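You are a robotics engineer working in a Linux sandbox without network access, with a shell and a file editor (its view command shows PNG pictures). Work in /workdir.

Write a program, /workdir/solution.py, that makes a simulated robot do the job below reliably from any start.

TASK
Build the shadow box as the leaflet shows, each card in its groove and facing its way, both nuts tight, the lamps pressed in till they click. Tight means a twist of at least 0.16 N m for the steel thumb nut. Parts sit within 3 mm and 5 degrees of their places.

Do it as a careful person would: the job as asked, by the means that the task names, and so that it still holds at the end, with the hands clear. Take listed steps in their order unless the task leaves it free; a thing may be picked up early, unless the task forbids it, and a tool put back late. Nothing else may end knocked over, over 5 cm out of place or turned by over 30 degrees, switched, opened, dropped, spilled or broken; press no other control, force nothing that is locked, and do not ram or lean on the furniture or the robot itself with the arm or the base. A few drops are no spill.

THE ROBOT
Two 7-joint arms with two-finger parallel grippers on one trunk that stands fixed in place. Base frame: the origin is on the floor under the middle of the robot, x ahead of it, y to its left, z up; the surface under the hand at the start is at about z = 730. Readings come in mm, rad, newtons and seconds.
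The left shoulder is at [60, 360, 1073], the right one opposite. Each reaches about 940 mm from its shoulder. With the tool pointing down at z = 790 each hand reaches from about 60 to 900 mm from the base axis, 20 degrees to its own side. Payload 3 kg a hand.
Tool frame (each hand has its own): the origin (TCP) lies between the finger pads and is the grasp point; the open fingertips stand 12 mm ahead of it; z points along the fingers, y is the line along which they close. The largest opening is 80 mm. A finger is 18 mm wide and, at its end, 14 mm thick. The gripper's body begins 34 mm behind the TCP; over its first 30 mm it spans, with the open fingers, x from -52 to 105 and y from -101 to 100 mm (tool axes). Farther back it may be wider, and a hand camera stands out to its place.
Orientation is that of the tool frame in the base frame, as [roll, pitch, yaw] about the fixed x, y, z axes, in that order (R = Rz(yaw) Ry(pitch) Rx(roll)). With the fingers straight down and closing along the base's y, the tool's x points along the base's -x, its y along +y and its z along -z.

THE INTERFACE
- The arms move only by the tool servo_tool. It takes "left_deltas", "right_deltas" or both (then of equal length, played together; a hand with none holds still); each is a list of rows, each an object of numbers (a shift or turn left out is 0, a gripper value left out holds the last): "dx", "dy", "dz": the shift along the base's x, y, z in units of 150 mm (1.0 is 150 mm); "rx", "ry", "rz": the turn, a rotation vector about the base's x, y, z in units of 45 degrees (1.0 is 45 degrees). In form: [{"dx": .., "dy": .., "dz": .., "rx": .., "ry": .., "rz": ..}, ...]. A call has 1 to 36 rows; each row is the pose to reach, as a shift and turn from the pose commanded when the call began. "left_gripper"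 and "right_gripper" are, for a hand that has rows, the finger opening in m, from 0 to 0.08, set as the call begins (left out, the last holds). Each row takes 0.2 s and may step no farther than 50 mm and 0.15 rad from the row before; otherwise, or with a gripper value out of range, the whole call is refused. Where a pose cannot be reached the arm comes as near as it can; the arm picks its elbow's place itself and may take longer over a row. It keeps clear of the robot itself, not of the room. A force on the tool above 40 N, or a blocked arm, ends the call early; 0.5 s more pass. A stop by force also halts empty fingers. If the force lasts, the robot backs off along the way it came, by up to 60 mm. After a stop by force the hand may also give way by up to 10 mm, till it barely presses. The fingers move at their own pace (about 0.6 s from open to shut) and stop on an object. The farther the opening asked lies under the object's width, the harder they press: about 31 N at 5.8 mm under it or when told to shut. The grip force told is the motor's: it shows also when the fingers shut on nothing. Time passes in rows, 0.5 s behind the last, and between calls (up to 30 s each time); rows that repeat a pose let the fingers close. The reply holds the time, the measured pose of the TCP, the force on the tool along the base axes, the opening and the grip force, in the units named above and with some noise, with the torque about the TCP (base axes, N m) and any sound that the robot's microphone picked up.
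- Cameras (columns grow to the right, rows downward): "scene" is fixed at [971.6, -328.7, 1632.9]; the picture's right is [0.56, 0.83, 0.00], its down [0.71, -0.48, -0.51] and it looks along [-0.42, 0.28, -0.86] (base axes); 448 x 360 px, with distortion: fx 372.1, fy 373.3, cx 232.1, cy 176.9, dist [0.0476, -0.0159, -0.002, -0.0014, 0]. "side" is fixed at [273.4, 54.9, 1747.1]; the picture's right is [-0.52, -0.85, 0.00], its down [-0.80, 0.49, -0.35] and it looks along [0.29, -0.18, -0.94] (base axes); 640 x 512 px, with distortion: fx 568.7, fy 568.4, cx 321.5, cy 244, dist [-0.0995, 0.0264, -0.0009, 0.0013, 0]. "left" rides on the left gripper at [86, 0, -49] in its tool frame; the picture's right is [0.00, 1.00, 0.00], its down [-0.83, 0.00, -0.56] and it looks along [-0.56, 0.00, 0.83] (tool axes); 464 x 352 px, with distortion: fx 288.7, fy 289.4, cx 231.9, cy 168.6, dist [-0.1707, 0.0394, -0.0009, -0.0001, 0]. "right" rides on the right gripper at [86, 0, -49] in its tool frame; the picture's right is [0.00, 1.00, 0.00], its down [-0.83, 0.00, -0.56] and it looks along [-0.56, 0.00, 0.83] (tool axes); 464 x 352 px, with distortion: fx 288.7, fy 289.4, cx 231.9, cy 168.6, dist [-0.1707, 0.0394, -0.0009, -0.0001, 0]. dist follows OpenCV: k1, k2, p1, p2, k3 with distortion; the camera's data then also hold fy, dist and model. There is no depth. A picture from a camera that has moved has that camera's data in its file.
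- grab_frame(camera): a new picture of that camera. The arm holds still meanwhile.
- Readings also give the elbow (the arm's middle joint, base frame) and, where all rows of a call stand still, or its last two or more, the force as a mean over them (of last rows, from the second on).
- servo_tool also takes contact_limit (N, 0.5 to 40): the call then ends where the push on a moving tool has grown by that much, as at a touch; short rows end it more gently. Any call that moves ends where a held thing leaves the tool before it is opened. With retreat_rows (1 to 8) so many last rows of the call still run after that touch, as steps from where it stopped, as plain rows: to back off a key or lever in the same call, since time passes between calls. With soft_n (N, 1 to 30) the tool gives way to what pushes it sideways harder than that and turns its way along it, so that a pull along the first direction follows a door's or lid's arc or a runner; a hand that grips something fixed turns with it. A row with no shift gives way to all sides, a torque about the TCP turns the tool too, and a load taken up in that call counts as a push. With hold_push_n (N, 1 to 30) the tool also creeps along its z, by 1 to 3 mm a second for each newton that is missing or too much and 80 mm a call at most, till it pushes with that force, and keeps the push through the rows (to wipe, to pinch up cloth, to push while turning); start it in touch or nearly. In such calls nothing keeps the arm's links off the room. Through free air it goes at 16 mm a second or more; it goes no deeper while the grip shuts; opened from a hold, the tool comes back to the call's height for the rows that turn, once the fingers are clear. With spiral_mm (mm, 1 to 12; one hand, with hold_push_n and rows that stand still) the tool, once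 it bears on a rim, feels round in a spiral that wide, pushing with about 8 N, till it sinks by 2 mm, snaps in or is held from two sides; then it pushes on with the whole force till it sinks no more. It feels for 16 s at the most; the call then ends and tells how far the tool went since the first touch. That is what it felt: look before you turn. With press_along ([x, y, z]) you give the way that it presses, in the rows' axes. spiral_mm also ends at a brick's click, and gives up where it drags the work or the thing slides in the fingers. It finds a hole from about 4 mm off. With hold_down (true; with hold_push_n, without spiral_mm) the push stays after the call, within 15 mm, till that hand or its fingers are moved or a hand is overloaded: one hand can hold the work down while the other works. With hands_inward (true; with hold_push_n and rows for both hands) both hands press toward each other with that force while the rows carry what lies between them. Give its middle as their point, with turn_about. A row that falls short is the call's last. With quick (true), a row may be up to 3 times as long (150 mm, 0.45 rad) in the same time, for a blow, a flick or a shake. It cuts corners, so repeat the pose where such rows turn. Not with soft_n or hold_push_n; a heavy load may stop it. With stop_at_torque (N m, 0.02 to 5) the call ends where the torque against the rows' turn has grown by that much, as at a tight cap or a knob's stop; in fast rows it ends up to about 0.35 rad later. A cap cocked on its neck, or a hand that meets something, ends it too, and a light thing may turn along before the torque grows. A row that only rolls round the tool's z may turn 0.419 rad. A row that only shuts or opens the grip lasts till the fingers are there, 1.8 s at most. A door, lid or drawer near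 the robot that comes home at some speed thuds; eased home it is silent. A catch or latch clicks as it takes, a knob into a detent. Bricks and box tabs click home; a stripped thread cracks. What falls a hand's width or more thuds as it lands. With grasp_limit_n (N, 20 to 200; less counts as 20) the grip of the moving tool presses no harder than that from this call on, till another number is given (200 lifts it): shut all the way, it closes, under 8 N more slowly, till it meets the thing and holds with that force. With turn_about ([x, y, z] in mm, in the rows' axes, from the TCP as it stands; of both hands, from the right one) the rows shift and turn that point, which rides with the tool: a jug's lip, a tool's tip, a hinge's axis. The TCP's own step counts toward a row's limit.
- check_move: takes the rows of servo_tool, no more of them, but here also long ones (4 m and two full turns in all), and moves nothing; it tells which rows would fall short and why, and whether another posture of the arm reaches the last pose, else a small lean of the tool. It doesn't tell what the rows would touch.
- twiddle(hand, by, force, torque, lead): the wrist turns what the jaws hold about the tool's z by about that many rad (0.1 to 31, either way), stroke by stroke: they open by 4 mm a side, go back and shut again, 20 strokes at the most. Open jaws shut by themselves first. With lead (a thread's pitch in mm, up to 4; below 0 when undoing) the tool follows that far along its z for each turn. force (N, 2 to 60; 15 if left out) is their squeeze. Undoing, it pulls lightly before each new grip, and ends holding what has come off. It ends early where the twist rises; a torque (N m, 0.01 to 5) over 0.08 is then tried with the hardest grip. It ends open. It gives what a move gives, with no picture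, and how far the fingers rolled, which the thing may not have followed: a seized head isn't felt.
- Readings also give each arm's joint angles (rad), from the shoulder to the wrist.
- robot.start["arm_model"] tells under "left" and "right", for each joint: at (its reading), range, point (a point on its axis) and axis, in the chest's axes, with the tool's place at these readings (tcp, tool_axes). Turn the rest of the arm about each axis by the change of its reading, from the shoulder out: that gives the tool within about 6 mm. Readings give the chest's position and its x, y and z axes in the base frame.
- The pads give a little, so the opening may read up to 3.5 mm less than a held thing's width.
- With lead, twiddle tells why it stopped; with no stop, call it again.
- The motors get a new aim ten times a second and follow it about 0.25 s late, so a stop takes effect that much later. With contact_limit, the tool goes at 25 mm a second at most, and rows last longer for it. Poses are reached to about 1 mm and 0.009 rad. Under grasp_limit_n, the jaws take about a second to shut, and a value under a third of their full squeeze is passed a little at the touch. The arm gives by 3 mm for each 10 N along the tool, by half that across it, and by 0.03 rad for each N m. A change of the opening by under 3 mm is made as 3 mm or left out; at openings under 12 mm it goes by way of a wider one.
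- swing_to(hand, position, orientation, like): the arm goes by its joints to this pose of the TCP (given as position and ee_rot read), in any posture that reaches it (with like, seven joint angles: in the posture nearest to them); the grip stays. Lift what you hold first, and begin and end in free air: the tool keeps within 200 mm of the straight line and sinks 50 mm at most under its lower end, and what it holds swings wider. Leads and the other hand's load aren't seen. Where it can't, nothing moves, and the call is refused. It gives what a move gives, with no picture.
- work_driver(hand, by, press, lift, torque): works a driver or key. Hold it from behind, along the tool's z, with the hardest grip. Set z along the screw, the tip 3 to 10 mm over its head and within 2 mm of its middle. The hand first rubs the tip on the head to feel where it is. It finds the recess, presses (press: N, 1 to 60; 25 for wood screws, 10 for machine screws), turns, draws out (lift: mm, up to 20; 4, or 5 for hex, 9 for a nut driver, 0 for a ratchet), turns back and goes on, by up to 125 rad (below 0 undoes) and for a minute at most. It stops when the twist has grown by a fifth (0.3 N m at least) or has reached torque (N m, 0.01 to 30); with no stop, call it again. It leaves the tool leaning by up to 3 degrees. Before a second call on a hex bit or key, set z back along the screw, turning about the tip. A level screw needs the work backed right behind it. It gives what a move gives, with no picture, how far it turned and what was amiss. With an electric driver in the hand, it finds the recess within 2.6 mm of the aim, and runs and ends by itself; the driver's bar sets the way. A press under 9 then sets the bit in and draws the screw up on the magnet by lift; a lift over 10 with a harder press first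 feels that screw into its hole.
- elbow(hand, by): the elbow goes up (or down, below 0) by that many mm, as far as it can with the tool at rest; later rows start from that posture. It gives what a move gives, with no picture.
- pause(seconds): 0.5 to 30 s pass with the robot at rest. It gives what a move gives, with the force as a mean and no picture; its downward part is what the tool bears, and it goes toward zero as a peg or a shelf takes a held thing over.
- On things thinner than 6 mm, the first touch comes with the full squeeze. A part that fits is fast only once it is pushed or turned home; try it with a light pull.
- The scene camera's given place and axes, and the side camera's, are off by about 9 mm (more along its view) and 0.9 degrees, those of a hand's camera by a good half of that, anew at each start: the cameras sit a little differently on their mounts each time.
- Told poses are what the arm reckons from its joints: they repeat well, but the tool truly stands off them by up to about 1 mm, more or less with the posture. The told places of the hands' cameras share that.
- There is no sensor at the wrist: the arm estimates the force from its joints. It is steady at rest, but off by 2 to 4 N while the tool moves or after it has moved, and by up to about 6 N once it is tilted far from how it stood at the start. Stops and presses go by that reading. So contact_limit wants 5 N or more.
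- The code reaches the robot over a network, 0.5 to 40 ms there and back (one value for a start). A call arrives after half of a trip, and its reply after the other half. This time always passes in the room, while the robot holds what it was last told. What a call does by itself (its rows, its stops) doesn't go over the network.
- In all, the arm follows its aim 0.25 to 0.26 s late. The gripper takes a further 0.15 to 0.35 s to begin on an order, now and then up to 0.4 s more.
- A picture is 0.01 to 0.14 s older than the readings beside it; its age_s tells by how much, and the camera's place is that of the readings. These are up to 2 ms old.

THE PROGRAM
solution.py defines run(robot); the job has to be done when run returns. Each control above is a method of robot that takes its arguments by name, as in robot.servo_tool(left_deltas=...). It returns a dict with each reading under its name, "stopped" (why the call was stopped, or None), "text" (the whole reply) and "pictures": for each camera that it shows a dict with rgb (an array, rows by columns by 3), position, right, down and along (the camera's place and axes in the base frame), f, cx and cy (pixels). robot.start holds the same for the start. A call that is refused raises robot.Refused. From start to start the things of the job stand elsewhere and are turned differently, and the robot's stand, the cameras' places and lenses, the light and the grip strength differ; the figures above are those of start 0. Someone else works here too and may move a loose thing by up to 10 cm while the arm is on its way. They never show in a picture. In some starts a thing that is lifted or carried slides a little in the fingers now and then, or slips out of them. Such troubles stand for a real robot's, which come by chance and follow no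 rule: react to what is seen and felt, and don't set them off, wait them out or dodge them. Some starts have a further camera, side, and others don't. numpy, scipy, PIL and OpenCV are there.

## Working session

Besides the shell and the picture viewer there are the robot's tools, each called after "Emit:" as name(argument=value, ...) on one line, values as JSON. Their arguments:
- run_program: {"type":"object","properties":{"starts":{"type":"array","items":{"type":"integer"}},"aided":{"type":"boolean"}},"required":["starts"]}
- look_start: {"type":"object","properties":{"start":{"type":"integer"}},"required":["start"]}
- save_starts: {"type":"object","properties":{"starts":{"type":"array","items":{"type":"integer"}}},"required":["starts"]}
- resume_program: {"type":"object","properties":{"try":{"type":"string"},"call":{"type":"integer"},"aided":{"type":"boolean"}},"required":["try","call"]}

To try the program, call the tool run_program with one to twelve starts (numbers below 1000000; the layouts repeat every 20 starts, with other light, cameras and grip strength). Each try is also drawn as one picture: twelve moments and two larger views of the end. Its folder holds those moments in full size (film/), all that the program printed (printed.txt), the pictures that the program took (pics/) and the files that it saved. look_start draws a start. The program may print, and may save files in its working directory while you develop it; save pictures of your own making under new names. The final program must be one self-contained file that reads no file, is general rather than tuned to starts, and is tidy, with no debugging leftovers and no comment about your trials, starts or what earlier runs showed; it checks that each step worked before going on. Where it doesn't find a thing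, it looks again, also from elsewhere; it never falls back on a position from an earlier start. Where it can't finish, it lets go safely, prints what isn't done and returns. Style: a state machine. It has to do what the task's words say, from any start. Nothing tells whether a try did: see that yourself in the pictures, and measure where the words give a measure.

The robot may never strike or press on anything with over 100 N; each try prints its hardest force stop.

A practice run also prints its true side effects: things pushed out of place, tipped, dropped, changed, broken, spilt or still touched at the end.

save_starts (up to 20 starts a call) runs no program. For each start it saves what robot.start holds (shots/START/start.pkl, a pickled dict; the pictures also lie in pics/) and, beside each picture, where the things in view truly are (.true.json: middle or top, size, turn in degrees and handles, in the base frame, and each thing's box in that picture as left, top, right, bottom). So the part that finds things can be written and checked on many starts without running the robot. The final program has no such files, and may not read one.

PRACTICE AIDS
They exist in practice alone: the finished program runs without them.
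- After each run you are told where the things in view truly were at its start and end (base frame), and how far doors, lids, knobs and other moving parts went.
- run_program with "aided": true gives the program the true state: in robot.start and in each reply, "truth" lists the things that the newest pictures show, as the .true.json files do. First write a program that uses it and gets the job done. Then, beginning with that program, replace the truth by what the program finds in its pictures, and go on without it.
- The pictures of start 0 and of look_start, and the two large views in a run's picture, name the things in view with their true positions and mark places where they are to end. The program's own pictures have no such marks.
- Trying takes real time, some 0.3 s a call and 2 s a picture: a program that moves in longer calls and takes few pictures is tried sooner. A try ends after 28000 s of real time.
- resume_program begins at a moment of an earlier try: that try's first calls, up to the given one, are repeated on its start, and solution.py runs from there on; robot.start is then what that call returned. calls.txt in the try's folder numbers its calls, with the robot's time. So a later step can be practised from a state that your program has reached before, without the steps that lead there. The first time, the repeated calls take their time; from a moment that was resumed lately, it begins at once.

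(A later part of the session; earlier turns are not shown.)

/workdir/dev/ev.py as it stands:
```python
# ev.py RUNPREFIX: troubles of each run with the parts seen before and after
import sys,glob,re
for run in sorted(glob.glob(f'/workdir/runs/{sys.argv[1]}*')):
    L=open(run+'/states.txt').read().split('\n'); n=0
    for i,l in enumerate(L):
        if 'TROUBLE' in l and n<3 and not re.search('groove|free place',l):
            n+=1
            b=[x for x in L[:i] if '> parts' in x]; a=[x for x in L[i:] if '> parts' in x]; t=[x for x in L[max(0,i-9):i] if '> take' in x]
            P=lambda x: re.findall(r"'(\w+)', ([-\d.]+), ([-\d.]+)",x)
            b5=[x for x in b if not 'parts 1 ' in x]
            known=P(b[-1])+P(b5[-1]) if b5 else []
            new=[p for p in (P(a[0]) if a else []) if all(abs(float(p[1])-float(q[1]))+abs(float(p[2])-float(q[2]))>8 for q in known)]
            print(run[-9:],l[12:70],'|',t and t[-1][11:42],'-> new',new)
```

Emit:
run_program(starts=[100,113,118,103,107,108,109,112,115,117,119,126], aided=true)

```text
start 100: the program ran to its end; ended at 913 s after 322 calls; force stops 0; side effects: none; picture: runs/018_start100/film.png
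truly, at the start (base frame, mm): clear pane middle [675.0, 160.0, 789.0], turned -90.0 degrees; white scene card middle [567.0, 160.0, 789.0], turned -90.0 degrees; red scene card middle [495.0, 160.0, 789.0], turned -90.0 degrees; green scene card middle [711.0, 160.0, 789.0], turned -90.0 degrees; teal scene card middle [603.0, 160.0, 789.0], turned -90.0 degrees; grey scene card middle [531.0, 160.0, 789.0], turned -90.0 degrees; gold scene card middle [639.0, 160.0, 789.0], turned -90.0 degrees; blue scene card middle [747.0, 160.0, 789.0], turned -90.0 degrees; shadow box lid middle [668.0, -305.0, 751.0], turned 5.0 degrees; steel thumb nut middle [508.0, -328.0, 745.0], turned -26.0 degrees; push-in lamp middle [747.0, -115.0, 750.0], turned 135.0 degrees; steel thumb nut middle [499.0, -65.0, 745.0], turned -123.0 degrees; push-in lamp middle [472.0, -270.0, 750.0], turned -122.0 degrees; gift tray middle [617.0, -545.0, 742.0], turned -90.0 degrees; orange peg stamp middle [804.0, -412.0, 758.0], turned -90.0 degrees; green peg stamp middle [804.0, -465.0, 758.0], turned -90.0 degrees
truly, at the end (base frame, mm): clear pane middle [575.0, -55.0, 799.0], turned -91.0 degrees; white scene card middle [589.0, -55.0, 799.0], turned -91.0 degrees; red scene card middle [603.0, -55.0, 799.0], turned -91.0 degrees; green scene card middle [617.0, -56.0, 799.0], turned -91.0 degrees; teal scene card middle [631.0, -55.0, 799.0], turned -91.0 degrees; grey scene card middle [645.0, -55.0, 799.0], turned -91.0 degrees; gold scene card middle [659.0, -55.0, 799.0], turned -91.0 degrees; blue scene card middle [673.0, -55.0, 799.0], turned -91.0 degrees; shadow box lid middle [638.0, -56.0, 862.0], turned -90.0 degrees; steel thumb nut middle [638.0, 22.0, 862.0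], turned 32.0 degrees; push-in lamp middle [693.0, -91.0, 856.0], turned 35.0 degrees; steel thumb nut middle [636.0, -131.0, 862.0], turned -87.0 degrees; push-in lamp middle [694.0, -21.0, 856.0], turned -72.0 degrees; folded green t-shirt middle [618.0, -568.0, 744.0], turned -91.0 degrees; gift tray middle [617.0, -545.0, 742.0], turned -90.0 degrees
HEARD 300 865.5 snap
HEARD 319 907.2 snap
The shadow box is built.

start 113: the program ran to its end; ended at 1154 s after 428 calls; force stops 0; side effects: none; picture: runs/018_start113/film.png
truly, at the start (base frame, mm): clear pane middle [575.0, 210.0, 789.0], turned -90.0 degrees; white scene card middle [467.0, 210.0, 789.0], turned -90.0 degrees; red scene card middle [395.0, 210.0, 789.0], turned -90.0 degrees; green scene card middle [611.0, 210.0, 789.0], turned -90.0 degrees; teal scene card middle [503.0, 210.0, 789.0], turned -90.0 degrees; grey scene card middle [431.0, 210.0, 789.0], turned -90.0 degrees; gold scene card middle [539.0, 210.0, 789.0], turned -90.0 degrees; blue scene card middle [647.0, 210.0, 789.0], turned -90.0 degrees; shadow box lid middle [598.0, -220.0, 751.0], turned -90.0 degrees; steel thumb nut middle [372.0, -208.0, 745.0], turned -16.0 degrees; push-in lamp middle [464.0, -231.0, 750.0], turned -105.0 degrees; steel thumb nut middle [671.0, 90.0, 745.0], turned 172.0 degrees; push-in lamp middle [643.0, -62.0, 750.0], turned 71.0 degrees; shadow box case middle [538.0, -5.0, 803.0], turned -90.0 degrees; shadow box project board middle [627.0, -5.0, 749.0], turned -90.0 degrees; orange peg stamp middle [704.0, -362.0, 758.0], turned -90.0 degrees
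truly, at the end (base frame, mm): clear pane middle [476.0, -5.0, 799.0], turned -90.0 degrees; white scene card middle [489.0, -5.0, 799.0], turned -90.0 degrees; red scene card middle [503.0, -4.0, 799.0], turned -90.0 degrees; green scene card middle [517.0, -5.0, 799.0], turned -90.0 degrees; teal scene card middle [532.0, -5.0, 799.0], turned -90.0 degrees; grey scene card middle [545.0, -4.0, 799.0], turned -90.0 degrees; gold scene card middle [560.0, -5.0, 799.0], turned -90.0 degrees; blue scene card middle [574.0, -5.0, 799.0], turned -90.0 degrees; shadow box lid middle [539.0, -6.0, 862.0], turned -91.0 degrees; steel thumb nut middle [537.0, -81.0, 862.0], turned -29.0 degrees; push-in lamp middle [595.0, 29.0, 856.0], turned -77.0 degrees; steel thumb nut middle [538.0, 72.0, 862.0], turned -92.0 degrees; push-in lamp middle [594.0, -41.0, 856.0], turned 30.0 degrees; folded green t-shirt middle [518.0, -518.0, 744.0], turned -91.0 degrees; gift tray middle [517.0, -495.0, 742.0], turned -90.0 degrees; red peg stamp middle [704.0, -521.0, 758.0], turned -90.0 degrees
rake: the right arm stopped: stopped in row 3 (right hand): the held thing left the tool; the commanded pose is now the measured one
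check_card: the red card does not show in its groove
HEARD 406 1105.4 snap
HEARD 425 1148.8 snap
The shadow box is built.

start 118: the program ran to its end; ended at 1006 s after 358 calls; force stops 0; side effects: none; picture: runs/018_start118/film.png
truly, at the start (base frame, mm): clear pane middle [525.0, 160.0, 789.0], turned -90.0 degrees; white scene card middle [417.0, 160.0, 789.0], turned -90.0 degrees; red scene card middle [345.0, 160.0, 789.0], turned -90.0 degrees; green scene card middle [561.0, 160.0, 789.0], turned -90.0 degrees; teal scene card middle [453.0, 160.0, 789.0], turned -90.0 degrees; grey scene card middle [381.0, 160.0, 789.0], turned -90.0 degrees; gold scene card middle [489.0, 160.0, 789.0], turned -90.0 degrees; blue scene card middle [597.0, 160.0, 789.0], turned -90.0 degrees; shadow box lid middle [548.0, -270.0, 751.0], turned -90.0 degrees; steel thumb nut middle [390.0, -137.0, 745.0], turned -180.0 degrees; push-in lamp middle [322.0, -71.0, 750.0], turned 2.0 degrees; steel thumb nut middle [591.0, -115.0, 745.0], turned -68.0 degrees; push-in lamp middle [348.0, -192.0, 750.0], turned -90.0 degrees; shadow box case middle [488.0, -55.0, 803.0], turned -90.0 degrees; shadow box leaflet middle [756.0, -55.0, 872.0], turned -90.0 degrees; shadow box project board middle [577.0, -55.0, 749.0], turned -90.0 degrees
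truly, at the end (base frame, mm): clear pane middle [425.0, -54.0, 799.0], turned -90.0 degrees; white scene card middle [439.0, -54.0, 799.0], turned -90.0 degrees; red scene card middle [453.0, -55.0, 799.0], turned -90.0 degrees; green scene card middle [467.0, -54.0, 799.0], turned -90.0 degrees; teal scene card middle [481.0, -54.0, 799.0], turned -90.0 degrees; grey scene card middle [495.0, -54.0, 799.0], turned -90.0 degrees; gold scene card middle [509.0, -54.0, 799.0], turned -90.0 degrees; blue scene card middle [523.0, -55.0, 799.0], turned -90.0 degrees; shadow box lid middle [487.0, -55.0, 862.0], turned -90.0 degrees; steel thumb nut middle [487.0, 22.0, 862.0], turned -109.0 degrees; push-in lamp middle [542.0, -90.0, 856.0], turned -38.0 degrees; steel thumb nut middle [487.0, -131.0, 862.0], turned 0.0 degrees; push-in lamp middle [542.0, -20.0, 856.0], turned -91.0 degrees; folded green t-shirt middle [468.0, -568.0, 744.0], turned -91.0 degrees; gift tray middle [467.0, -545.0, 742.0], turned -90.0 degrees; purple peg stamp middle [654.0, -518.0, 758.0], turned -90.0 degrees
HEARD 336 959.1 snap
HEARD 355 1001.0 snap
The shadow box is built.

start 103: the program ran to its end; ended at 868 s after 295 calls; force stops 0; side effects: none; picture: runs/018_start103/film.png
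truly, at the start (base frame, mm): clear pane middle [575.0, 160.0, 789.0], turned -90.0 degrees; white scene card middle [467.0, 160.0, 789.0], turned -90.0 degrees; red scene card middle [395.0, 160.0, 789.0], turned -90.0 degrees; green scene card middle [611.0, 160.0, 789.0], turned -90.0 degrees; teal scene card middle [503.0, 160.0, 789.0], turned -90.0 degrees; grey scene card middle [431.0, 160.0, 789.0], turned -90.0 degrees; gold scene card middle [539.0, 160.0, 789.0], turned -90.0 degrees; blue scene card middle [647.0, 160.0, 789.0], turned -90.0 degrees; shadow box lid middle [598.0, -270.0, 751.0], turned -90.0 degrees; steel thumb nut middle [369.0, -213.0, 745.0], turned 142.0 degrees; push-in lamp middle [485.0, -299.0, 750.0], turned -15.0 degrees; steel thumb nut middle [379.0, -99.0, 745.0], turned -11.0 degrees; push-in lamp middle [471.0, -336.0, 750.0], turned 100.0 degrees; shadow box case middle [538.0, -55.0, 803.0], turned -90.0 degrees; orange peg stamp middle [704.0, -412.0, 758.0], turned -90.0 degrees
truly, at the end (base frame, mm): clear pane middle [475.0, -54.0, 799.0], turned -90.0 degrees; white scene card middle [489.0, -54.0, 799.0], turned -90.0 degrees; red scene card middle [503.0, -54.0, 799.0], turned -90.0 degrees; green scene card middle [517.0, -55.0, 799.0], turned -90.0 degrees; teal scene card middle [531.0, -55.0, 799.0], turned -90.0 degrees; grey scene card middle [545.0, -55.0, 799.0], turned -90.0 degrees; gold scene card middle [560.0, -55.0, 799.0], turned -90.0 degrees; blue scene card middle [573.0, -56.0, 799.0], turned -90.0 degrees; shadow box lid middle [538.0, -55.0, 862.0], turned -90.0 degrees; steel thumb nut middle [537.0, -131.0, 862.0], turned 117.0 degrees; push-in lamp middle [592.0, -91.0, 856.0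], turned -62.0 degrees; steel thumb nut middle [538.0, 22.0, 862.0], turned 15.0 degrees; push-in lamp middle [593.0, -21.0, 856.0], turned -73.0 degrees; folded green t-shirt middle [518.0, -568.0, 744.0], turned -91.0 degrees; gift tray middle [517.0, -545.0, 742.0], turned -90.0 degrees; purple peg stamp middle [704.0, -518.0, 758.0], turned -90.0 degrees
HEARD 261 793.1 snap
HEARD 292 862.9 snap
The shadow box is built.

start 107: the program ran to its end; ended at 894 s after 307 calls; force stops 0; side effects: none; picture: runs/018_start107/film.png
truly, at the start (base frame, mm): clear pane middle [575.0, 210.0, 789.0], turned -90.0 degrees; white scene card middle [467.0, 210.0, 789.0], turned -90.0 degrees; red scene card middle [395.0, 210.0, 789.0], turned -90.0 degrees; green scene card middle [611.0, 210.0, 789.0], turned -90.0 degrees; teal scene card middle [503.0, 210.0, 789.0], turned -90.0 degrees; grey scene card middle [431.0, 210.0, 789.0], turned -90.0 degrees; gold scene card middle [539.0, 210.0, 789.0], turned -90.0 degrees; blue scene card middle [647.0, 210.0, 789.0], turned -90.0 degrees; shadow box lid middle [598.0, -220.0, 751.0], turned -90.0 degrees; steel thumb nut middle [420.0, 25.0, 745.0], turned 174.0 degrees; push-in lamp middle [425.0, -193.0, 750.0], turned -106.0 degrees; steel thumb nut middle [387.0, -257.0, 745.0], turned 58.0 degrees; push-in lamp middle [384.0, -207.0, 750.0], turned -113.0 degrees; shadow box case middle [538.0, -5.0, 803.0], turned -90.0 degrees; shadow box project board middle [627.0, -5.0, 749.0], turned -90.0 degrees; shadow box leaflet middle [806.0, -5.0, 872.0], turned -90.0 degrees
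truly, at the end (base frame, mm): clear pane middle [475.0, -5.0, 799.0], turned -90.0 degrees; white scene card middle [489.0, -5.0, 799.0], turned -90.0 degrees; red scene card middle [503.0, -5.0, 799.0], turned -90.0 degrees; green scene card middle [517.0, -4.0, 799.0], turned -90.0 degrees; teal scene card middle [531.0, -5.0, 799.0], turned -90.0 degrees; grey scene card middle [545.0, -4.0, 799.0], turned -90.0 degrees; gold scene card middle [559.0, -5.0, 799.0], turned -90.0 degrees; blue scene card middle [573.0, -5.0, 799.0], turned -90.0 degrees; shadow box lid middle [539.0, -4.0, 862.0], turned -91.0 degrees; steel thumb nut middle [537.0, -81.0, 862.0], turned -86.0 degrees; push-in lamp middle [594.0, 30.0, 856.0], turned -57.0 degrees; steel thumb nut middle [538.0, 72.0, 862.0], turned 50.0 degrees; push-in lamp middle [593.0, -40.0, 856.0], turned -56.0 degrees; folded green t-shirt middle [517.0, -518.0, 744.0], turned -91.0 degrees; gift tray middle [517.0, -495.0, 742.0], turned -90.0 degrees; red peg stamp middle [704.0, -521.0, 758.0], turned -90.0 degrees
HEARD 274 822.4 snap
HEARD 304 889.6 snap
The shadow box is built.

start 108: the program ran to its end; ended at 913 s after 306 calls; force stops 0; side effects: none; picture: runs/018_start108/film.png
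truly, at the start (base frame, mm): clear pane middle [475.0, 310.0, 789.0], turned -90.0 degrees; white scene card middle [367.0, 310.0, 789.0], turned -90.0 degrees; red scene card middle [295.0, 310.0, 789.0], turned -90.0 degrees; green scene card middle [511.0, 310.0, 789.0], turned -90.0 degrees; teal scene card middle [403.0, 310.0, 789.0], turned -90.0 degrees; grey scene card middle [331.0, 310.0, 789.0], turned -90.0 degrees; gold scene card middle [439.0, 310.0, 789.0], turned -90.0 degrees; blue scene card middle [547.0, 310.0, 789.0], turned -90.0 degrees; shadow box lid middle [498.0, -120.0, 751.0], turned -90.0 degrees; steel thumb nut middle [331.0, -9.0, 745.0], turned 174.0 degrees; push-in lamp middle [394.0, -37.0, 750.0], turned -59.0 degrees; steel thumb nut middle [280.0, 99.0, 745.0], turned -169.0 degrees; push-in lamp middle [300.0, -166.0, 750.0], turned 102.0 degrees; shadow box leaflet middle [706.0, 95.0, 872.0], turned -90.0 degrees; shadow box case middle [438.0, 95.0, 803.0], turned -90.0 degrees; shadow box project board middle [527.0, 95.0, 749.0], turned -90.0 degrees
truly, at the end (base frame, mm): clear pane middle [375.0, 96.0, 799.0], turned -90.0 degrees; white scene card middle [389.0, 95.0, 799.0], turned -90.0 degrees; red scene card middle [403.0, 96.0, 799.0], turned -90.0 degrees; green scene card middle [417.0, 95.0, 799.0], turned -90.0 degrees; teal scene card middle [431.0, 95.0, 799.0], turned -90.0 degrees; grey scene card middle [445.0, 95.0, 799.0], turned -90.0 degrees; gold scene card middle [460.0, 95.0, 799.0], turned -90.0 degrees; blue scene card middle [474.0, 94.0, 799.0], turned -90.0 degrees; shadow box lid middle [438.0, 96.0, 862.0], turned -90.0 degrees; steel thumb nut middle [438.0, 172.0, 862.0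], turned -56.0 degrees; push-in lamp middle [493.0, 61.0, 856.0], turned -63.0 degrees; steel thumb nut middle [437.0, 19.0, 862.0], turned -131.0 degrees; push-in lamp middle [493.0, 131.0, 856.0], turned -58.0 degrees; folded green t-shirt middle [417.0, -418.0, 744.0], turned -91.0 degrees; yellow peg stamp middle [604.0, -527.0, 758.0], turned -90.0 degrees; blue peg stamp middle [604.0, -474.0, 758.0], turned -90.0 degrees
HEARD 274 847.0 snap
HEARD 302 906.9 snap
The shadow box is built.

start 109: the program ran to its end; ended at 966 s after 340 calls; force stops 0; side effects: none; picture: runs/018_start109/film.png
truly, at the start (base frame, mm): clear pane middle [575.0, 260.0, 789.0], turned -90.0 degrees; white scene card middle [467.0, 260.0, 789.0], turned -90.0 degrees; red scene card middle [395.0, 260.0, 789.0], turned -90.0 degrees; green scene card middle [611.0, 260.0, 789.0], turned -90.0 degrees; teal scene card middle [503.0, 260.0, 789.0], turned -90.0 degrees; grey scene card middle [431.0, 260.0, 789.0], turned -90.0 degrees; gold scene card middle [539.0, 260.0, 789.0], turned -90.0 degrees; blue scene card middle [647.0, 260.0, 789.0], turned -90.0 degrees; shadow box lid middle [580.0, -194.0, 751.0], turned -4.0 degrees; steel thumb nut middle [425.0, -75.0, 745.0], turned -9.0 degrees; push-in lamp middle [369.0, 139.0, 750.0], turned -78.0 degrees; steel thumb nut middle [601.0, -76.0, 745.0], turned 52.0 degrees; push-in lamp middle [380.0, -94.0, 750.0], turned -119.0 degrees; shadow box case middle [538.0, 45.0, 803.0], turned -90.0 degrees; shadow box project board middle [627.0, 45.0, 749.0], turned -90.0 degrees
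truly, at the end (base frame, mm): clear pane middle [476.0, 46.0, 799.0], turned -91.0 degrees; white scene card middle [489.0, 45.0, 799.0], turned -91.0 degrees; red scene card middle [504.0, 45.0, 799.0], turned -91.0 degrees; green scene card middle [517.0, 45.0, 799.0], turned -91.0 degrees; teal scene card middle [531.0, 45.0, 799.0], turned -91.0 degrees; grey scene card middle [546.0, 45.0, 799.0], turned -91.0 degrees; gold scene card middle [560.0, 46.0, 799.0], turned -91.0 degrees; blue scene card middle [574.0, 44.0, 799.0], turned -91.0 degrees; shadow box lid middle [538.0, 46.0, 862.0], turned -91.0 degrees; steel thumb nut middle [537.0, -31.0, 862.0], turned 34.0 degrees; push-in lamp middle [593.0, 80.0, 856.0], turned 137.0 degrees; steel thumb nut middle [538.0, 122.0, 862.0], turned 145.0 degrees; push-in lamp middle [592.0, 10.0, 856.0], turned -57.0 degrees; folded green t-shirt middle [517.0, -468.0, 744.0], turned -91.0 degrees; gift tray middle [517.0, -445.0, 742.0], turned -90.0 degrees; blue peg stamp middle [704.0, -524.0, 758.0], turned -90.0 degrees
take_part: the fingers met something on their way down
HEARD 308 899.6 snap
HEARD 337 961.3 snap
The shadow box is built.

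start 112: the program ran to its end; ended at 891 s after 316 calls; force stops 0; side effects: none; picture: runs/018_start112/film.png
truly, at the start (base frame, mm): clear pane middle [575.0, 210.0, 789.0], turned -90.0 degrees; white scene card middle [467.0, 210.0, 789.0], turned -90.0 degrees; red scene card middle [395.0, 210.0, 789.0], turned -90.0 degrees; green scene card middle [611.0, 210.0, 789.0], turned -90.0 degrees; teal scene card middle [503.0, 210.0, 789.0], turned -90.0 degrees; grey scene card middle [431.0, 210.0, 789.0], turned -90.0 degrees; gold scene card middle [539.0, 210.0, 789.0], turned -90.0 degrees; blue scene card middle [647.0, 210.0, 789.0], turned -90.0 degrees; shadow box lid middle [598.0, -220.0, 751.0], turned -90.0 degrees; steel thumb nut middle [492.0, -226.0, 745.0], turned -96.0 degrees; push-in lamp middle [374.0, -91.0, 750.0], turned 138.0 degrees; steel thumb nut middle [428.0, -143.0, 745.0], turned 111.0 degrees; push-in lamp middle [369.0, -35.0, 750.0], turned -170.0 degrees; shadow box case middle [538.0, -5.0, 803.0], turned -90.0 degrees; orange peg stamp middle [704.0, -362.0, 758.0], turned -90.0 degrees; shadow box project board middle [627.0, -5.0, 749.0], turned -90.0 degrees
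truly, at the end (base frame, mm): clear pane middle [476.0, -4.0, 799.0], turned -91.0 degrees; white scene card middle [490.0, -5.0, 799.0], turned -91.0 degrees; red scene card middle [503.0, -5.0, 799.0], turned -91.0 degrees; green scene card middle [518.0, -4.0, 799.0], turned -91.0 degrees; teal scene card middle [532.0, -6.0, 799.0], turned -91.0 degrees; grey scene card middle [546.0, -5.0, 799.0], turned -91.0 degrees; gold scene card middle [560.0, -5.0, 799.0], turned -91.0 degrees; blue scene card middle [574.0, -6.0, 799.0], turned -91.0 degrees; shadow box lid middle [538.0, -5.0, 862.0], turned -91.0 degrees; steel thumb nut middle [538.0, 72.0, 862.0], turned -90.0 degrees; push-in lamp middle [594.0, 29.0, 856.0], turned -73.0 degrees; steel thumb nut middle [536.0, -81.0, 862.0], turned 32.0 degrees; push-in lamp middle [592.0, -41.0, 856.0], turned -73.0 degrees; folded green t-shirt middle [517.0, -518.0, 744.0], turned -91.0 degrees; gift tray middle [517.0, -495.0, 742.0], turned -90.0 degrees; red peg stamp middle [704.0, -521.0, 758.0], turned -90.0 degrees
take_part: the fingers stand 0.0 mm apart on a thing of 25 mm
HEARD 284 825.0 snap
HEARD 313 885.4 snap
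The shadow box is built.

start 115: the program ran to its end; ended at 1026 s after 357 calls; force stops 0; side effects: none; picture: runs/018_start115/film.png
truly, at the start (base frame, mm): clear pane middle [625.0, 310.0, 789.0], turned -90.0 degrees; white scene card middle [517.0, 310.0, 789.0], turned -90.0 degrees; red scene card middle [445.0, 310.0, 789.0], turned -90.0 degrees; green scene card middle [661.0, 310.0, 789.0], turned -90.0 degrees; teal scene card middle [553.0, 310.0, 789.0], turned -90.0 degrees; grey scene card middle [481.0, 310.0, 789.0], turned -90.0 degrees; gold scene card middle [589.0, 310.0, 789.0], turned -90.0 degrees; blue scene card middle [697.0, 310.0, 789.0], turned -90.0 degrees; shadow box lid middle [648.0, -120.0, 751.0], turned -90.0 degrees; steel thumb nut middle [423.0, -33.0, 745.0], turned -179.0 degrees; push-in lamp middle [543.0, -172.0, 750.0], turned 168.0 degrees; steel thumb nut middle [695.0, 64.0, 745.0], turned 31.0 degrees; push-in lamp middle [423.0, 99.0, 750.0], turned -112.0 degrees; shadow box case middle [588.0, 95.0, 803.0], turned -90.0 degrees; shadow box project board middle [677.0, 95.0, 749.0], turned -90.0 degrees
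truly, at the end (base frame, mm): clear pane middle [525.0, 95.0, 799.0], turned -90.0 degrees; white scene card middle [539.0, 96.0, 799.0], turned -91.0 degrees; red scene card middle [554.0, 95.0, 799.0], turned -90.0 degrees; green scene card middle [568.0, 96.0, 799.0], turned -90.0 degrees; teal scene card middle [582.0, 95.0, 799.0], turned -90.0 degrees; grey scene card middle [596.0, 95.0, 799.0], turned -90.0 degrees; gold scene card middle [610.0, 95.0, 799.0], turned -90.0 degrees; blue scene card middle [624.0, 95.0, 799.0], turned -90.0 degrees; shadow box lid middle [589.0, 95.0, 862.0], turned -90.0 degrees; steel thumb nut middle [587.0, 19.0, 862.0], turned 154.0 degrees; push-in lamp middle [644.0, 130.0, 856.0], turned -88.0 degrees; steel thumb nut middle [588.0, 172.0, 862.0], turned 105.0 degrees; push-in lamp middle [644.0, 60.0, 856.0], turned -61.0 degrees; folded green t-shirt middle [568.0, -418.0, 744.0], turned -91.0 degrees; gift tray middle [567.0, -395.0, 742.0], turned -90.0 degrees
HEARD 322 947.2 snap
HEARD 354 1020.8 snap
The shadow box is built.

start 117: the program ran to its end; ended at 1012 s after 363 calls; force stops 0; side effects: none; picture: runs/018_start117/film.png
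truly, at the start (base frame, mm): clear pane middle [525.0, 210.0, 789.0], turned -90.0 degrees; white scene card middle [417.0, 210.0, 789.0], turned -90.0 degrees; red scene card middle [345.0, 210.0, 789.0], turned -90.0 degrees; green scene card middle [561.0, 210.0, 789.0], turned -90.0 degrees; teal scene card middle [453.0, 210.0, 789.0], turned -90.0 degrees; grey scene card middle [381.0, 210.0, 789.0], turned -90.0 degrees; gold scene card middle [489.0, 210.0, 789.0], turned -90.0 degrees; blue scene card middle [597.0, 210.0, 789.0], turned -90.0 degrees; shadow box lid middle [487.0, -242.0, 751.0], turned -171.0 degrees; steel thumb nut middle [371.0, -86.0, 745.0], turned -143.0 degrees; push-in lamp middle [321.0, -223.0, 750.0], turned 161.0 degrees; steel thumb nut middle [628.0, -47.0, 745.0], turned -179.0 degrees; push-in lamp middle [316.0, -70.0, 750.0], turned 130.0 degrees; shadow box case middle [488.0, -5.0, 803.0], turned -90.0 degrees; shadow box project board middle [577.0, -5.0, 749.0], turned -90.0 degrees; shadow box leaflet middle [756.0, -5.0, 872.0], turned -90.0 degrees
truly, at the end (base frame, mm): clear pane middle [425.0, -5.0, 799.0], turned -91.0 degrees; white scene card middle [439.0, -5.0, 799.0], turned -91.0 degrees; red scene card middle [453.0, -4.0, 799.0], turned -91.0 degrees; green scene card middle [467.0, -5.0, 799.0], turned -91.0 degrees; teal scene card middle [481.0, -5.0, 799.0], turned -91.0 degrees; grey scene card middle [496.0, -5.0, 799.0], turned -91.0 degrees; gold scene card middle [510.0, -5.0, 799.0], turned -91.0 degrees; blue scene card middle [524.0, -5.0, 799.0], turned -91.0 degrees; shadow box lid middle [488.0, -5.0, 862.0], turned -91.0 degrees; steel thumb nut middle [488.0, 72.0, 862.0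], turned -168.0 degrees; push-in lamp middle [543.0, -41.0, 856.0], turned -51.0 degrees; steel thumb nut middle [486.0, -81.0, 862.0], turned -123.0 degrees; push-in lamp middle [544.0, 29.0, 856.0], turned -51.0 degrees; folded green t-shirt middle [467.0, -518.0, 744.0], turned -91.0 degrees; gift tray middle [467.0, -495.0, 742.0], turned -90.0 degrees; red peg stamp middle [654.0, -521.0, 758.0], turned -90.0 degrees
take_part: the fingers stand 0.0 mm apart on a thing of 25 mm
HEARD 328 936.1 snap
HEARD 360 1007.2 snap
The shadow box is built.

start 119: the program ran to its end; ended at 906 s after 300 calls; force stops 0; side effects: none; picture: runs/018_start119/film.png
truly, at the start (base frame, mm): clear pane middle [625.0, 210.0, 789.0], turned -90.0 degrees; white scene card middle [517.0, 210.0, 789.0], turned -90.0 degrees; red scene card middle [445.0, 210.0, 789.0], turned -90.0 degrees; green scene card middle [661.0, 210.0, 789.0], turned -90.0 degrees; teal scene card middle [553.0, 210.0, 789.0], turned -90.0 degrees; grey scene card middle [481.0, 210.0, 789.0], turned -90.0 degrees; gold scene card middle [589.0, 210.0, 789.0], turned -90.0 degrees; blue scene card middle [697.0, 210.0, 789.0], turned -90.0 degrees; shadow box lid middle [648.0, -220.0, 751.0], turned -90.0 degrees; steel thumb nut middle [417.0, 23.0, 745.0], turned 139.0 degrees; push-in lamp middle [447.0, -170.0, 750.0], turned -118.0 degrees; steel thumb nut middle [446.0, -290.0, 745.0], turned 123.0 degrees; push-in lamp middle [464.0, -56.0, 750.0], turned 65.0 degrees; shadow box case middle [588.0, -5.0, 803.0], turned -90.0 degrees; shadow box project board middle [677.0, -5.0, 749.0], turned -90.0 degrees; shadow box leaflet middle [856.0, -5.0, 872.0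], turned -90.0 degrees
truly, at the end (base frame, mm): clear pane middle [526.0, -5.0, 799.0], turned -90.0 degrees; white scene card middle [540.0, -6.0, 799.0], turned -90.0 degrees; red scene card middle [554.0, -6.0, 799.0], turned -90.0 degrees; green scene card middle [568.0, -5.0, 799.0], turned -90.0 degrees; teal scene card middle [582.0, -5.0, 799.0], turned -90.0 degrees; grey scene card middle [596.0, -5.0, 799.0], turned -90.0 degrees; gold scene card middle [610.0, -6.0, 799.0], turned -90.0 degrees; blue scene card middle [624.0, -6.0, 799.0], turned -90.0 degrees; shadow box lid middle [589.0, -6.0, 862.0], turned -90.0 degrees; steel thumb nut middle [588.0, -82.0, 862.0], turned 153.0 degrees; push-in lamp middle [644.0, -41.0, 856.0], turned -72.0 degrees; steel thumb nut middle [588.0, 71.0, 862.0], turned 160.0 degrees; push-in lamp middle [644.0, 29.0, 856.0], turned -61.0 degrees; folded green t-shirt middle [568.0, -518.0, 744.0], turned -91.0 degrees; gift tray middle [567.0, -495.0, 742.0], turned -90.0 degrees
HEARD 267 831.0 snap
HEARD 297 901.3 snap
The shadow box is built.

start 126: the program ran to its end; ended at 995 s after 363 calls; force stops 0; side effects: none; picture: runs/018_start126/film.png
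truly, at the start (base frame, mm): clear pane middle [525.0, 210.0, 789.0], turned -90.0 degrees; white scene card middle [417.0, 210.0, 789.0], turned -90.0 degrees; red scene card middle [345.0, 210.0, 789.0], turned -90.0 degrees; green scene card middle [561.0, 210.0, 789.0], turned -90.0 degrees; teal scene card middle [453.0, 210.0, 789.0], turned -90.0 degrees; grey scene card middle [381.0, 210.0, 789.0], turned -90.0 degrees; gold scene card middle [489.0, 210.0, 789.0], turned -90.0 degrees; blue scene card middle [597.0, 210.0, 789.0], turned -90.0 degrees; shadow box lid middle [548.0, -220.0, 751.0], turned -90.0 degrees; steel thumb nut middle [346.0, -220.0, 745.0], turned -21.0 degrees; push-in lamp middle [380.0, 52.0, 750.0], turned -137.0 degrees; steel thumb nut middle [605.0, -106.0, 745.0], turned 63.0 degrees; push-in lamp middle [428.0, -227.0, 750.0], turned 134.0 degrees; orange peg stamp middle [654.0, -362.0, 758.0], turned -90.0 degrees; shadow box leaflet middle [756.0, -5.0, 872.0], turned -90.0 degrees; shadow box case middle [488.0, -5.0, 803.0], turned -90.0 degrees
truly, at the end (base frame, mm): clear pane middle [425.0, -4.0, 799.0], turned -90.0 degrees; white scene card middle [439.0, -4.0, 799.0], turned -90.0 degrees; red scene card middle [453.0, -5.0, 799.0], turned -90.0 degrees; green scene card middle [467.0, -4.0, 799.0], turned -90.0 degrees; teal scene card middle [481.0, -4.0, 799.0], turned -90.0 degrees; grey scene card middle [495.0, -4.0, 799.0], turned -90.0 degrees; gold scene card middle [509.0, -4.0, 799.0], turned -90.0 degrees; blue scene card middle [523.0, -4.0, 799.0], turned -90.0 degrees; shadow box lid middle [489.0, -5.0, 862.0], turned -90.0 degrees; steel thumb nut middle [488.0, -81.0, 862.0], turned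 78.0 degrees; push-in lamp middle [544.0, -40.0, 856.0], turned -35.0 degrees; steel thumb nut middle [488.0, 72.0, 862.0], turned 57.0 degrees; push-in lamp middle [544.0, 30.0, 856.0], turned -73.0 degrees; folded green t-shirt middle [468.0, -518.0, 744.0], turned -91.0 degrees; gift tray middle [467.0, -495.0, 742.0], turned -90.0 degrees; red peg stamp middle [654.0, -521.0, 758.0], turned -90.0 degrees
HEARD 317 897.2 snap
HEARD 360 990.5 snap
The shadow box is built.
```

```bash
cd /workdir; cp -r src tmp/src_v2; grep -n -E "TROUBLE|^[0-9]+ +[a-z_]+$|SLIDE|MOVED|left the" runs/018_start113/states.txt | head -90; cat tmp/map7.txt
```

```text
74:      88 servo r t141.7 [396.4, 209.4, 974.4] w0.0 F[0.3, 0.5, -1.3]  stopped in row 3 (right hand): the held thing left the tool; the commanded pose is now the measured one
75:   > TROUBLE rake the right arm stopped: stopped in row 3 (right hand): the held thing left the tool; the commanded pose is now the measured one
277:   > TROUBLE check_card the red card does not show in its groove
layout 7 [538.  -5. 739.]
      -175 -160 -145 -130 -115 -100  -85  -70  -55  -40  -25  -10    5   20   35   50   65   80   95  110  125  140  155
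  130 .. . ..   ..   ..   ..   ..   ..   XX   XX   XX   XX   XX   XX   XX   XX   XX   XX   XX   XX   XX   XX   XXX      
  115 .... .... .... .... .... .... .... ..X. ..XX ..XX ..XX ..XX .... ..XX ..XX ...X .... .... XXXX XXXX XXXX XXXX     
  100 .... .... .... .... .... .... X..  XX   XX   XX                            XX   XX   XX .    #    #    #    #     
   85 .... .... .... .... .... X.X.                                                                #    #    #    #     
   70 .... .... .... .... .... X.XX                                                                #    #    #    #     
   55 .... .... .... .... .... X.XX                                                                #    #    #    #     
   40 .... .... .... .... .... ..XX                                                                #    #    #    #     
   25 .... .... .... .... .... . X.                                                                     #    #    #     
   10 .... .... .... .... .... . X.                                                                     #    #    #     
   -5 .... .... .... .... .... . ..                                                                     #    #    #     
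  -20 .... .... .... .... .... . .X                                                                     #    #    #     
  -35 .... .... .... .... .... ...X                                                                #    #    #    #     
  -50 .... .... .... .... .... ...X                                                                #    #    #    #     
  -65 .... .... .... .... .... ...X                                                                #    #    #    #     
  -80 .... .... .... .... .... ....                                                                #    #    #    #     
  -95 .... .... .... .... .... .... .. .                                                           #    #    #    #     
 -110 .... .... .... .... .... .... .... .... .... .... .. . XX   XX   .X   ...  .... .... .... .X.X X.XX XXXX XXXX     
 -125 .... .... .... .... .... .... .... .... .... .... .... .... .... .... .... .... .... .... .... ..XX X.XX XXXX     
 -140 .... .... .... .... .... .... .... .... .... .... .... .... .... .... .... .... .... .... .... .... ..XX ..XX     
 -190 .... .... .... .... ...  .. . .... .... .... .... .... .... .... .... .... .... .... .... .... .... .... ....     
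 -220 .... .... ....                     .... .... .... .... .... .... .... .... .... .... .... .... .... .... ....     
 -250 .... .... .... .... ..   ..   .... .... .... .... .... .... .... .... .... .... .... .... .... .... .... .... ....
 -280 .... .... ....                     .... .... .... .... .... .... .... .... .... .... .... .... .... .... .... ....
 -300 .... .... .... .. .           . .  .... .... .... .... .... .... .... .... .... .... .... .... .... .... .... ....
```

View /workdir/runs/018_start113/film.png

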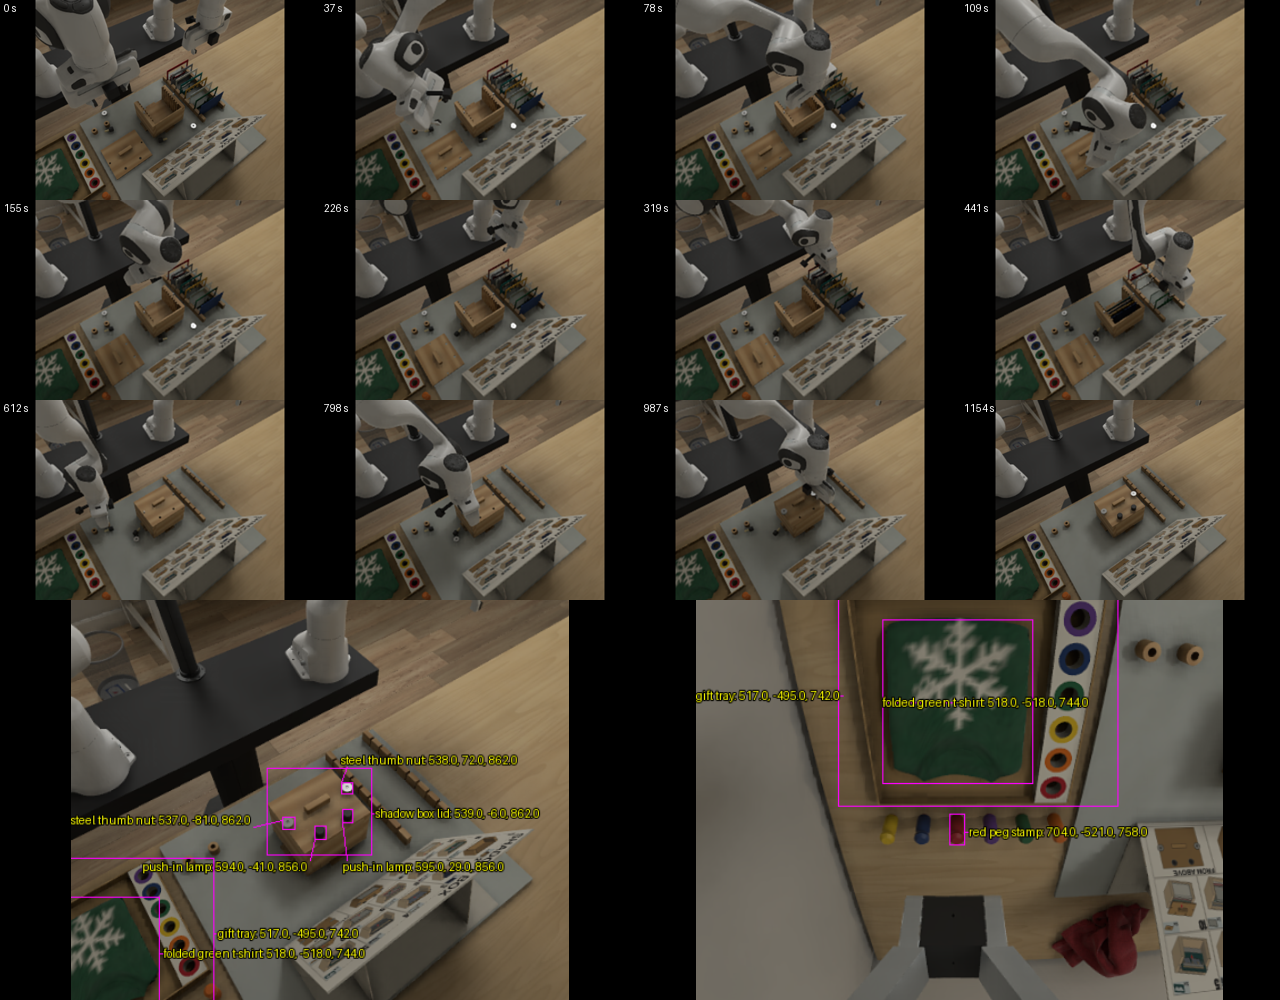

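```bash
cd /workdir; sed -n 66,100p runs/018_start113/states.txt | cut -c1-200; echo ...; sed -n 255,300p runs/018_start113/states.txt | cut -c1-200; python3 dev/ev.py runs/018 2>&1 | cut -c1-180 | head -70
```

```text
81 t129 real182 rake ['blue card']
      82 servo r t131.4 [597.9, -72.7, 902.3] w79.8 F[-0.5, 1.7, -1.2]  
   > parts 1 [('nut', 133.1, 96.4, 0, 0.94), ('lamp', 100.0, -66.0, 69, 0.66)]
   > take right [-143.  215.   92.   90.    0.    0.] w 2 o 20 room -20.0
      84 servo r t135.9 [395.9, 209.4, 862.0] w19.7 F[0.8, 0.7, 0.1]  
      85 servo r t137.7 [396.5, 209.9, 831.2] w19.7 F[0.6, 0.4, 2.1]  
      86 servo r t139.4 [396.3, 209.9, 831.3] w2.0 F[0.1, 0.5, 2.0]  
      87 servo r t140.6 [396.4, 209.3, 862.0] w2.0 F[1.3, 0.2, -2.2]  
      88 servo r t141.7 [396.4, 209.4, 974.4] w0.0 F[0.3, 0.5, -1.3]  stopped in row 3 (right hand): the held thing left the tool; the commanded pose is now the measured one
   > TROUBLE rake the right arm stopped: stopped in row 3 (right hand): the held thing left the tool; the commanded pose is now the measured one
      89 servo r t143.5 [396.4, 209.5, 974.6] w20.0 F[0.3, 0.3, -1.5]  
89 t144 real206 survey ['blue card']
      90 servo r t146.8 [647.0, 34.2, 980.6] w79.7 F[1.8, -0.2, 0.5]  
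      92 servo r t148.9 [609.4, -163.8, 980.6] w79.7 F[2.1, -0.3, -0.9]  
      94 servo r t152.3 [472.2, -215.2, 980.3] w79.7 F[3.0, -0.7, 1.0]  
      96 servo r t155.1 [452.2, -6.5, 980.1] w79.7 F[0.8, -0.8, 0.0]  
      98 servo r t157.7 [559.6, 109.2, 980.6] w79.7 F[1.2, 0.0, 0.5]  
   > parts 5 [('nut', 133.9, 94.1, 0, 0.88), ('nut', -166.0, -203.4, 0, 0.86), ('lamp', -73.8, -216.8, -105, 0.8), ('lamp', 101.0, -67.0, 70, 0.68)]
99 t158 real223 clear_gap ['blue card']
99 t158 real223 rake ['blue card']
      100 servo r t162.2 [667.7, -82.7, 856.8] w79.7 F[0.5, 0.2, 2.4]  
   > parts 1 [('lamp', 101.0, -66.0, 70, 0.71)]
      102 servo r t166.8 [327.2, 241.1, 925.6] w79.7 F[2.0, -1.1, -0.7]  
   > tint -143 220.5 93 [0.26]
   > take right [-143.   220.5   92.    90.     0.     0. ] w 2 o 20 room -20.0
      104 servo r t170.2 [397.0, 215.0, 861.4] w19.7 F[1.2, 1.3, 0.3]  
      105 servo r t171.9 [397.0, 214.9, 831.6] w19.7 F[1.1, 0.0, 1.5]  
      106 servo r t173.7 [396.9, 214.8, 831.5] w2.0 F[0.4, -0.8, 0.5]  
      107 servo r t174.8 [397.0, 214.4, 861.1] w2.0 F[1.5, 1.2, -0.8]  
      108 servo r t176.0 [397.0, 214.4, 975.0] w2.0 F[0.8, 0.4, -1.0]  
      109 servo r t179.7 [666.5, -55.1, 863.6] w2.0 F[1.1, 1.2, -0.8]  
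      110 servo r t181.3 [666.7, -54.6, 839.1] w2.0 F[0.8, 0.5, -0.7]  
      111 servo r t183.4 [667.0, -91.1, 839.0] w2.0 F[0.4, 1.4, 0.0]  
      112 servo r t185.0 [658.0, -111.1, 838.8] w2.0 F[1.3, 1.5, -0.2]  
      113 servo r t187.1 [657.8, -148.1, 838.8] w2.0 F[0.5, 1.5, -0.9]  
...
247 t458 real868 check_card ['green card']
      248 servo l t460.6 [447.3, -37.4, 935.9] w79.7 F[-1.1, -0.8, -2.4]  
   > tint -21 0.0 103 [0.12]
249 t461 real870 take_card ['red card']
      250 servo l t462.8 [324.2, 182.9, 925.2] w79.7 F[-0.8, -0.5, -1.3]  
   > tint -143 223.0 93 [0.45]
   > take left [-143.  223.   92.  -90.    0.    0.] w 2 o 20 room -20.0
      252 servo l t465.8 [394.3, 217.4, 861.2] w19.7 F[-1.5, 0.7, -2.5]  
      253 servo l t467.6 [394.2, 217.5, 831.3] w19.7 F[-0.2, 0.6, -0.8]  
      254 servo l t469.3 [394.2, 217.4, 831.3] w2.0 F[1.9, 1.5, -1.1]  
      255 servo l t470.5 [394.3, 217.1, 860.7] w2.0 F[-0.5, 2.0, -2.3]  
      256 servo l t471.6 [394.0, 217.4, 975.1] w2.0 F[-1.1, -0.3, -2.0]  
256 t472 real886 insert_card ['red card']
      257 servo l t474.2 [503.6, -4.6, 952.6] w2.0 F[0.6, 0.0, -1.1]  
      258 servo l t476.9 [504.0, -5.0, 926.9] w2.0 F[-0.7, -0.3, -0.8]  
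      259 servo l t480.1 [503.8, -5.0, 864.3] w2.0 F[-0.3, -0.1, -2.1]  
      260 servo l t481.6 [503.8, -5.1, 864.2] w14.0 F[-0.2, -0.3, -2.0]  
      261 servo l t482.6 [503.7, -5.1, 924.1] w14.0 F[0.9, 0.0, -2.7]  
261 t483 real910 check_card ['red card']
      262 servo l t484.9 [459.1, -36.9, 936.3] w79.5 F[-1.0, 1.0, -1.4]  
      263 elbow l t486.1 [458.6, -37.3, 935.1] w79.5 F[-1.0, 1.2, -1.2]  
   > tint -35 0.0 103 [0.82]
   > TROUBLE check_card the red card does not show in its groove
264 t486 real913 find_card ['red card']
      265 servo l t488.5 [299.0, 185.0, 924.8] w79.5 F[-1.2, 0.8, -1.7]  
   > tint -143 197.5 93 [1.7]
266 t488 real915 check_card ['red card']
      267 servo l t491.5 [433.9, -36.1, 935.5] w79.5 F[0.1, -1.7, -0.9]  
   > tint -35 0.0 103 [0.41]
268 t492 real917 take_card ['white card']
   > take left [-71. 215.  92. -90.   0.   0.] w 2 o 20 room -20.0
      269 servo l t495.1 [466.8, 210.0, 861.5] w20.2 F[-0.9, -1.3, -1.3]  
      270 servo l t496.8 [466.0, 210.5, 831.0] w20.2 F[1.1, -0.5, -0.7]  
      271 servo l t499.3 [466.3, 209.0, 831.1] w2.0 F[0.1, 0.7, -1.2]  
      272 servo l t500.5 [466.5, 209.0, 861.4] w2.0 F[0.9, 0.4, -1.5]  
      273 servo l t502.4 [467.0, 208.8, 975.2] w2.0 F[0.0, 0.8, -2.5]  
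273 t502 real933 insert_card ['white card']
      274 servo l t505.5 [489.5, -5.7, 952.9] w2.0 F[-1.2, 0.5, -2.1]  
      275 servo l t508.3 [489.6, -5.4, 926.7] w2.0 F[-0.4, 0.4, -1.9]  
      276 servo l t511.4 [489.4, -5.7, 864.0] w2.0 F[-0.5, 0.4, -1.5]  
      277 servo l t513.2 [489.4, -5.6, 864.0] w14.0 F[-0.4, 0.3, -1.3]  
      278 servo l t514.1 [489.3, -5.4, 923.7] w14.0 F[-1.0, 0.6, -2.2]  
278 t514 real953 check_card ['white card']
      279 servo l t516.7 [420.0, -36.5, 935.9] w79.2 F[0.0, 0.7, -0.2]  
   > tint -49 0.0 103 [0.02]
280 t517 real955 take_card ['pane']
```

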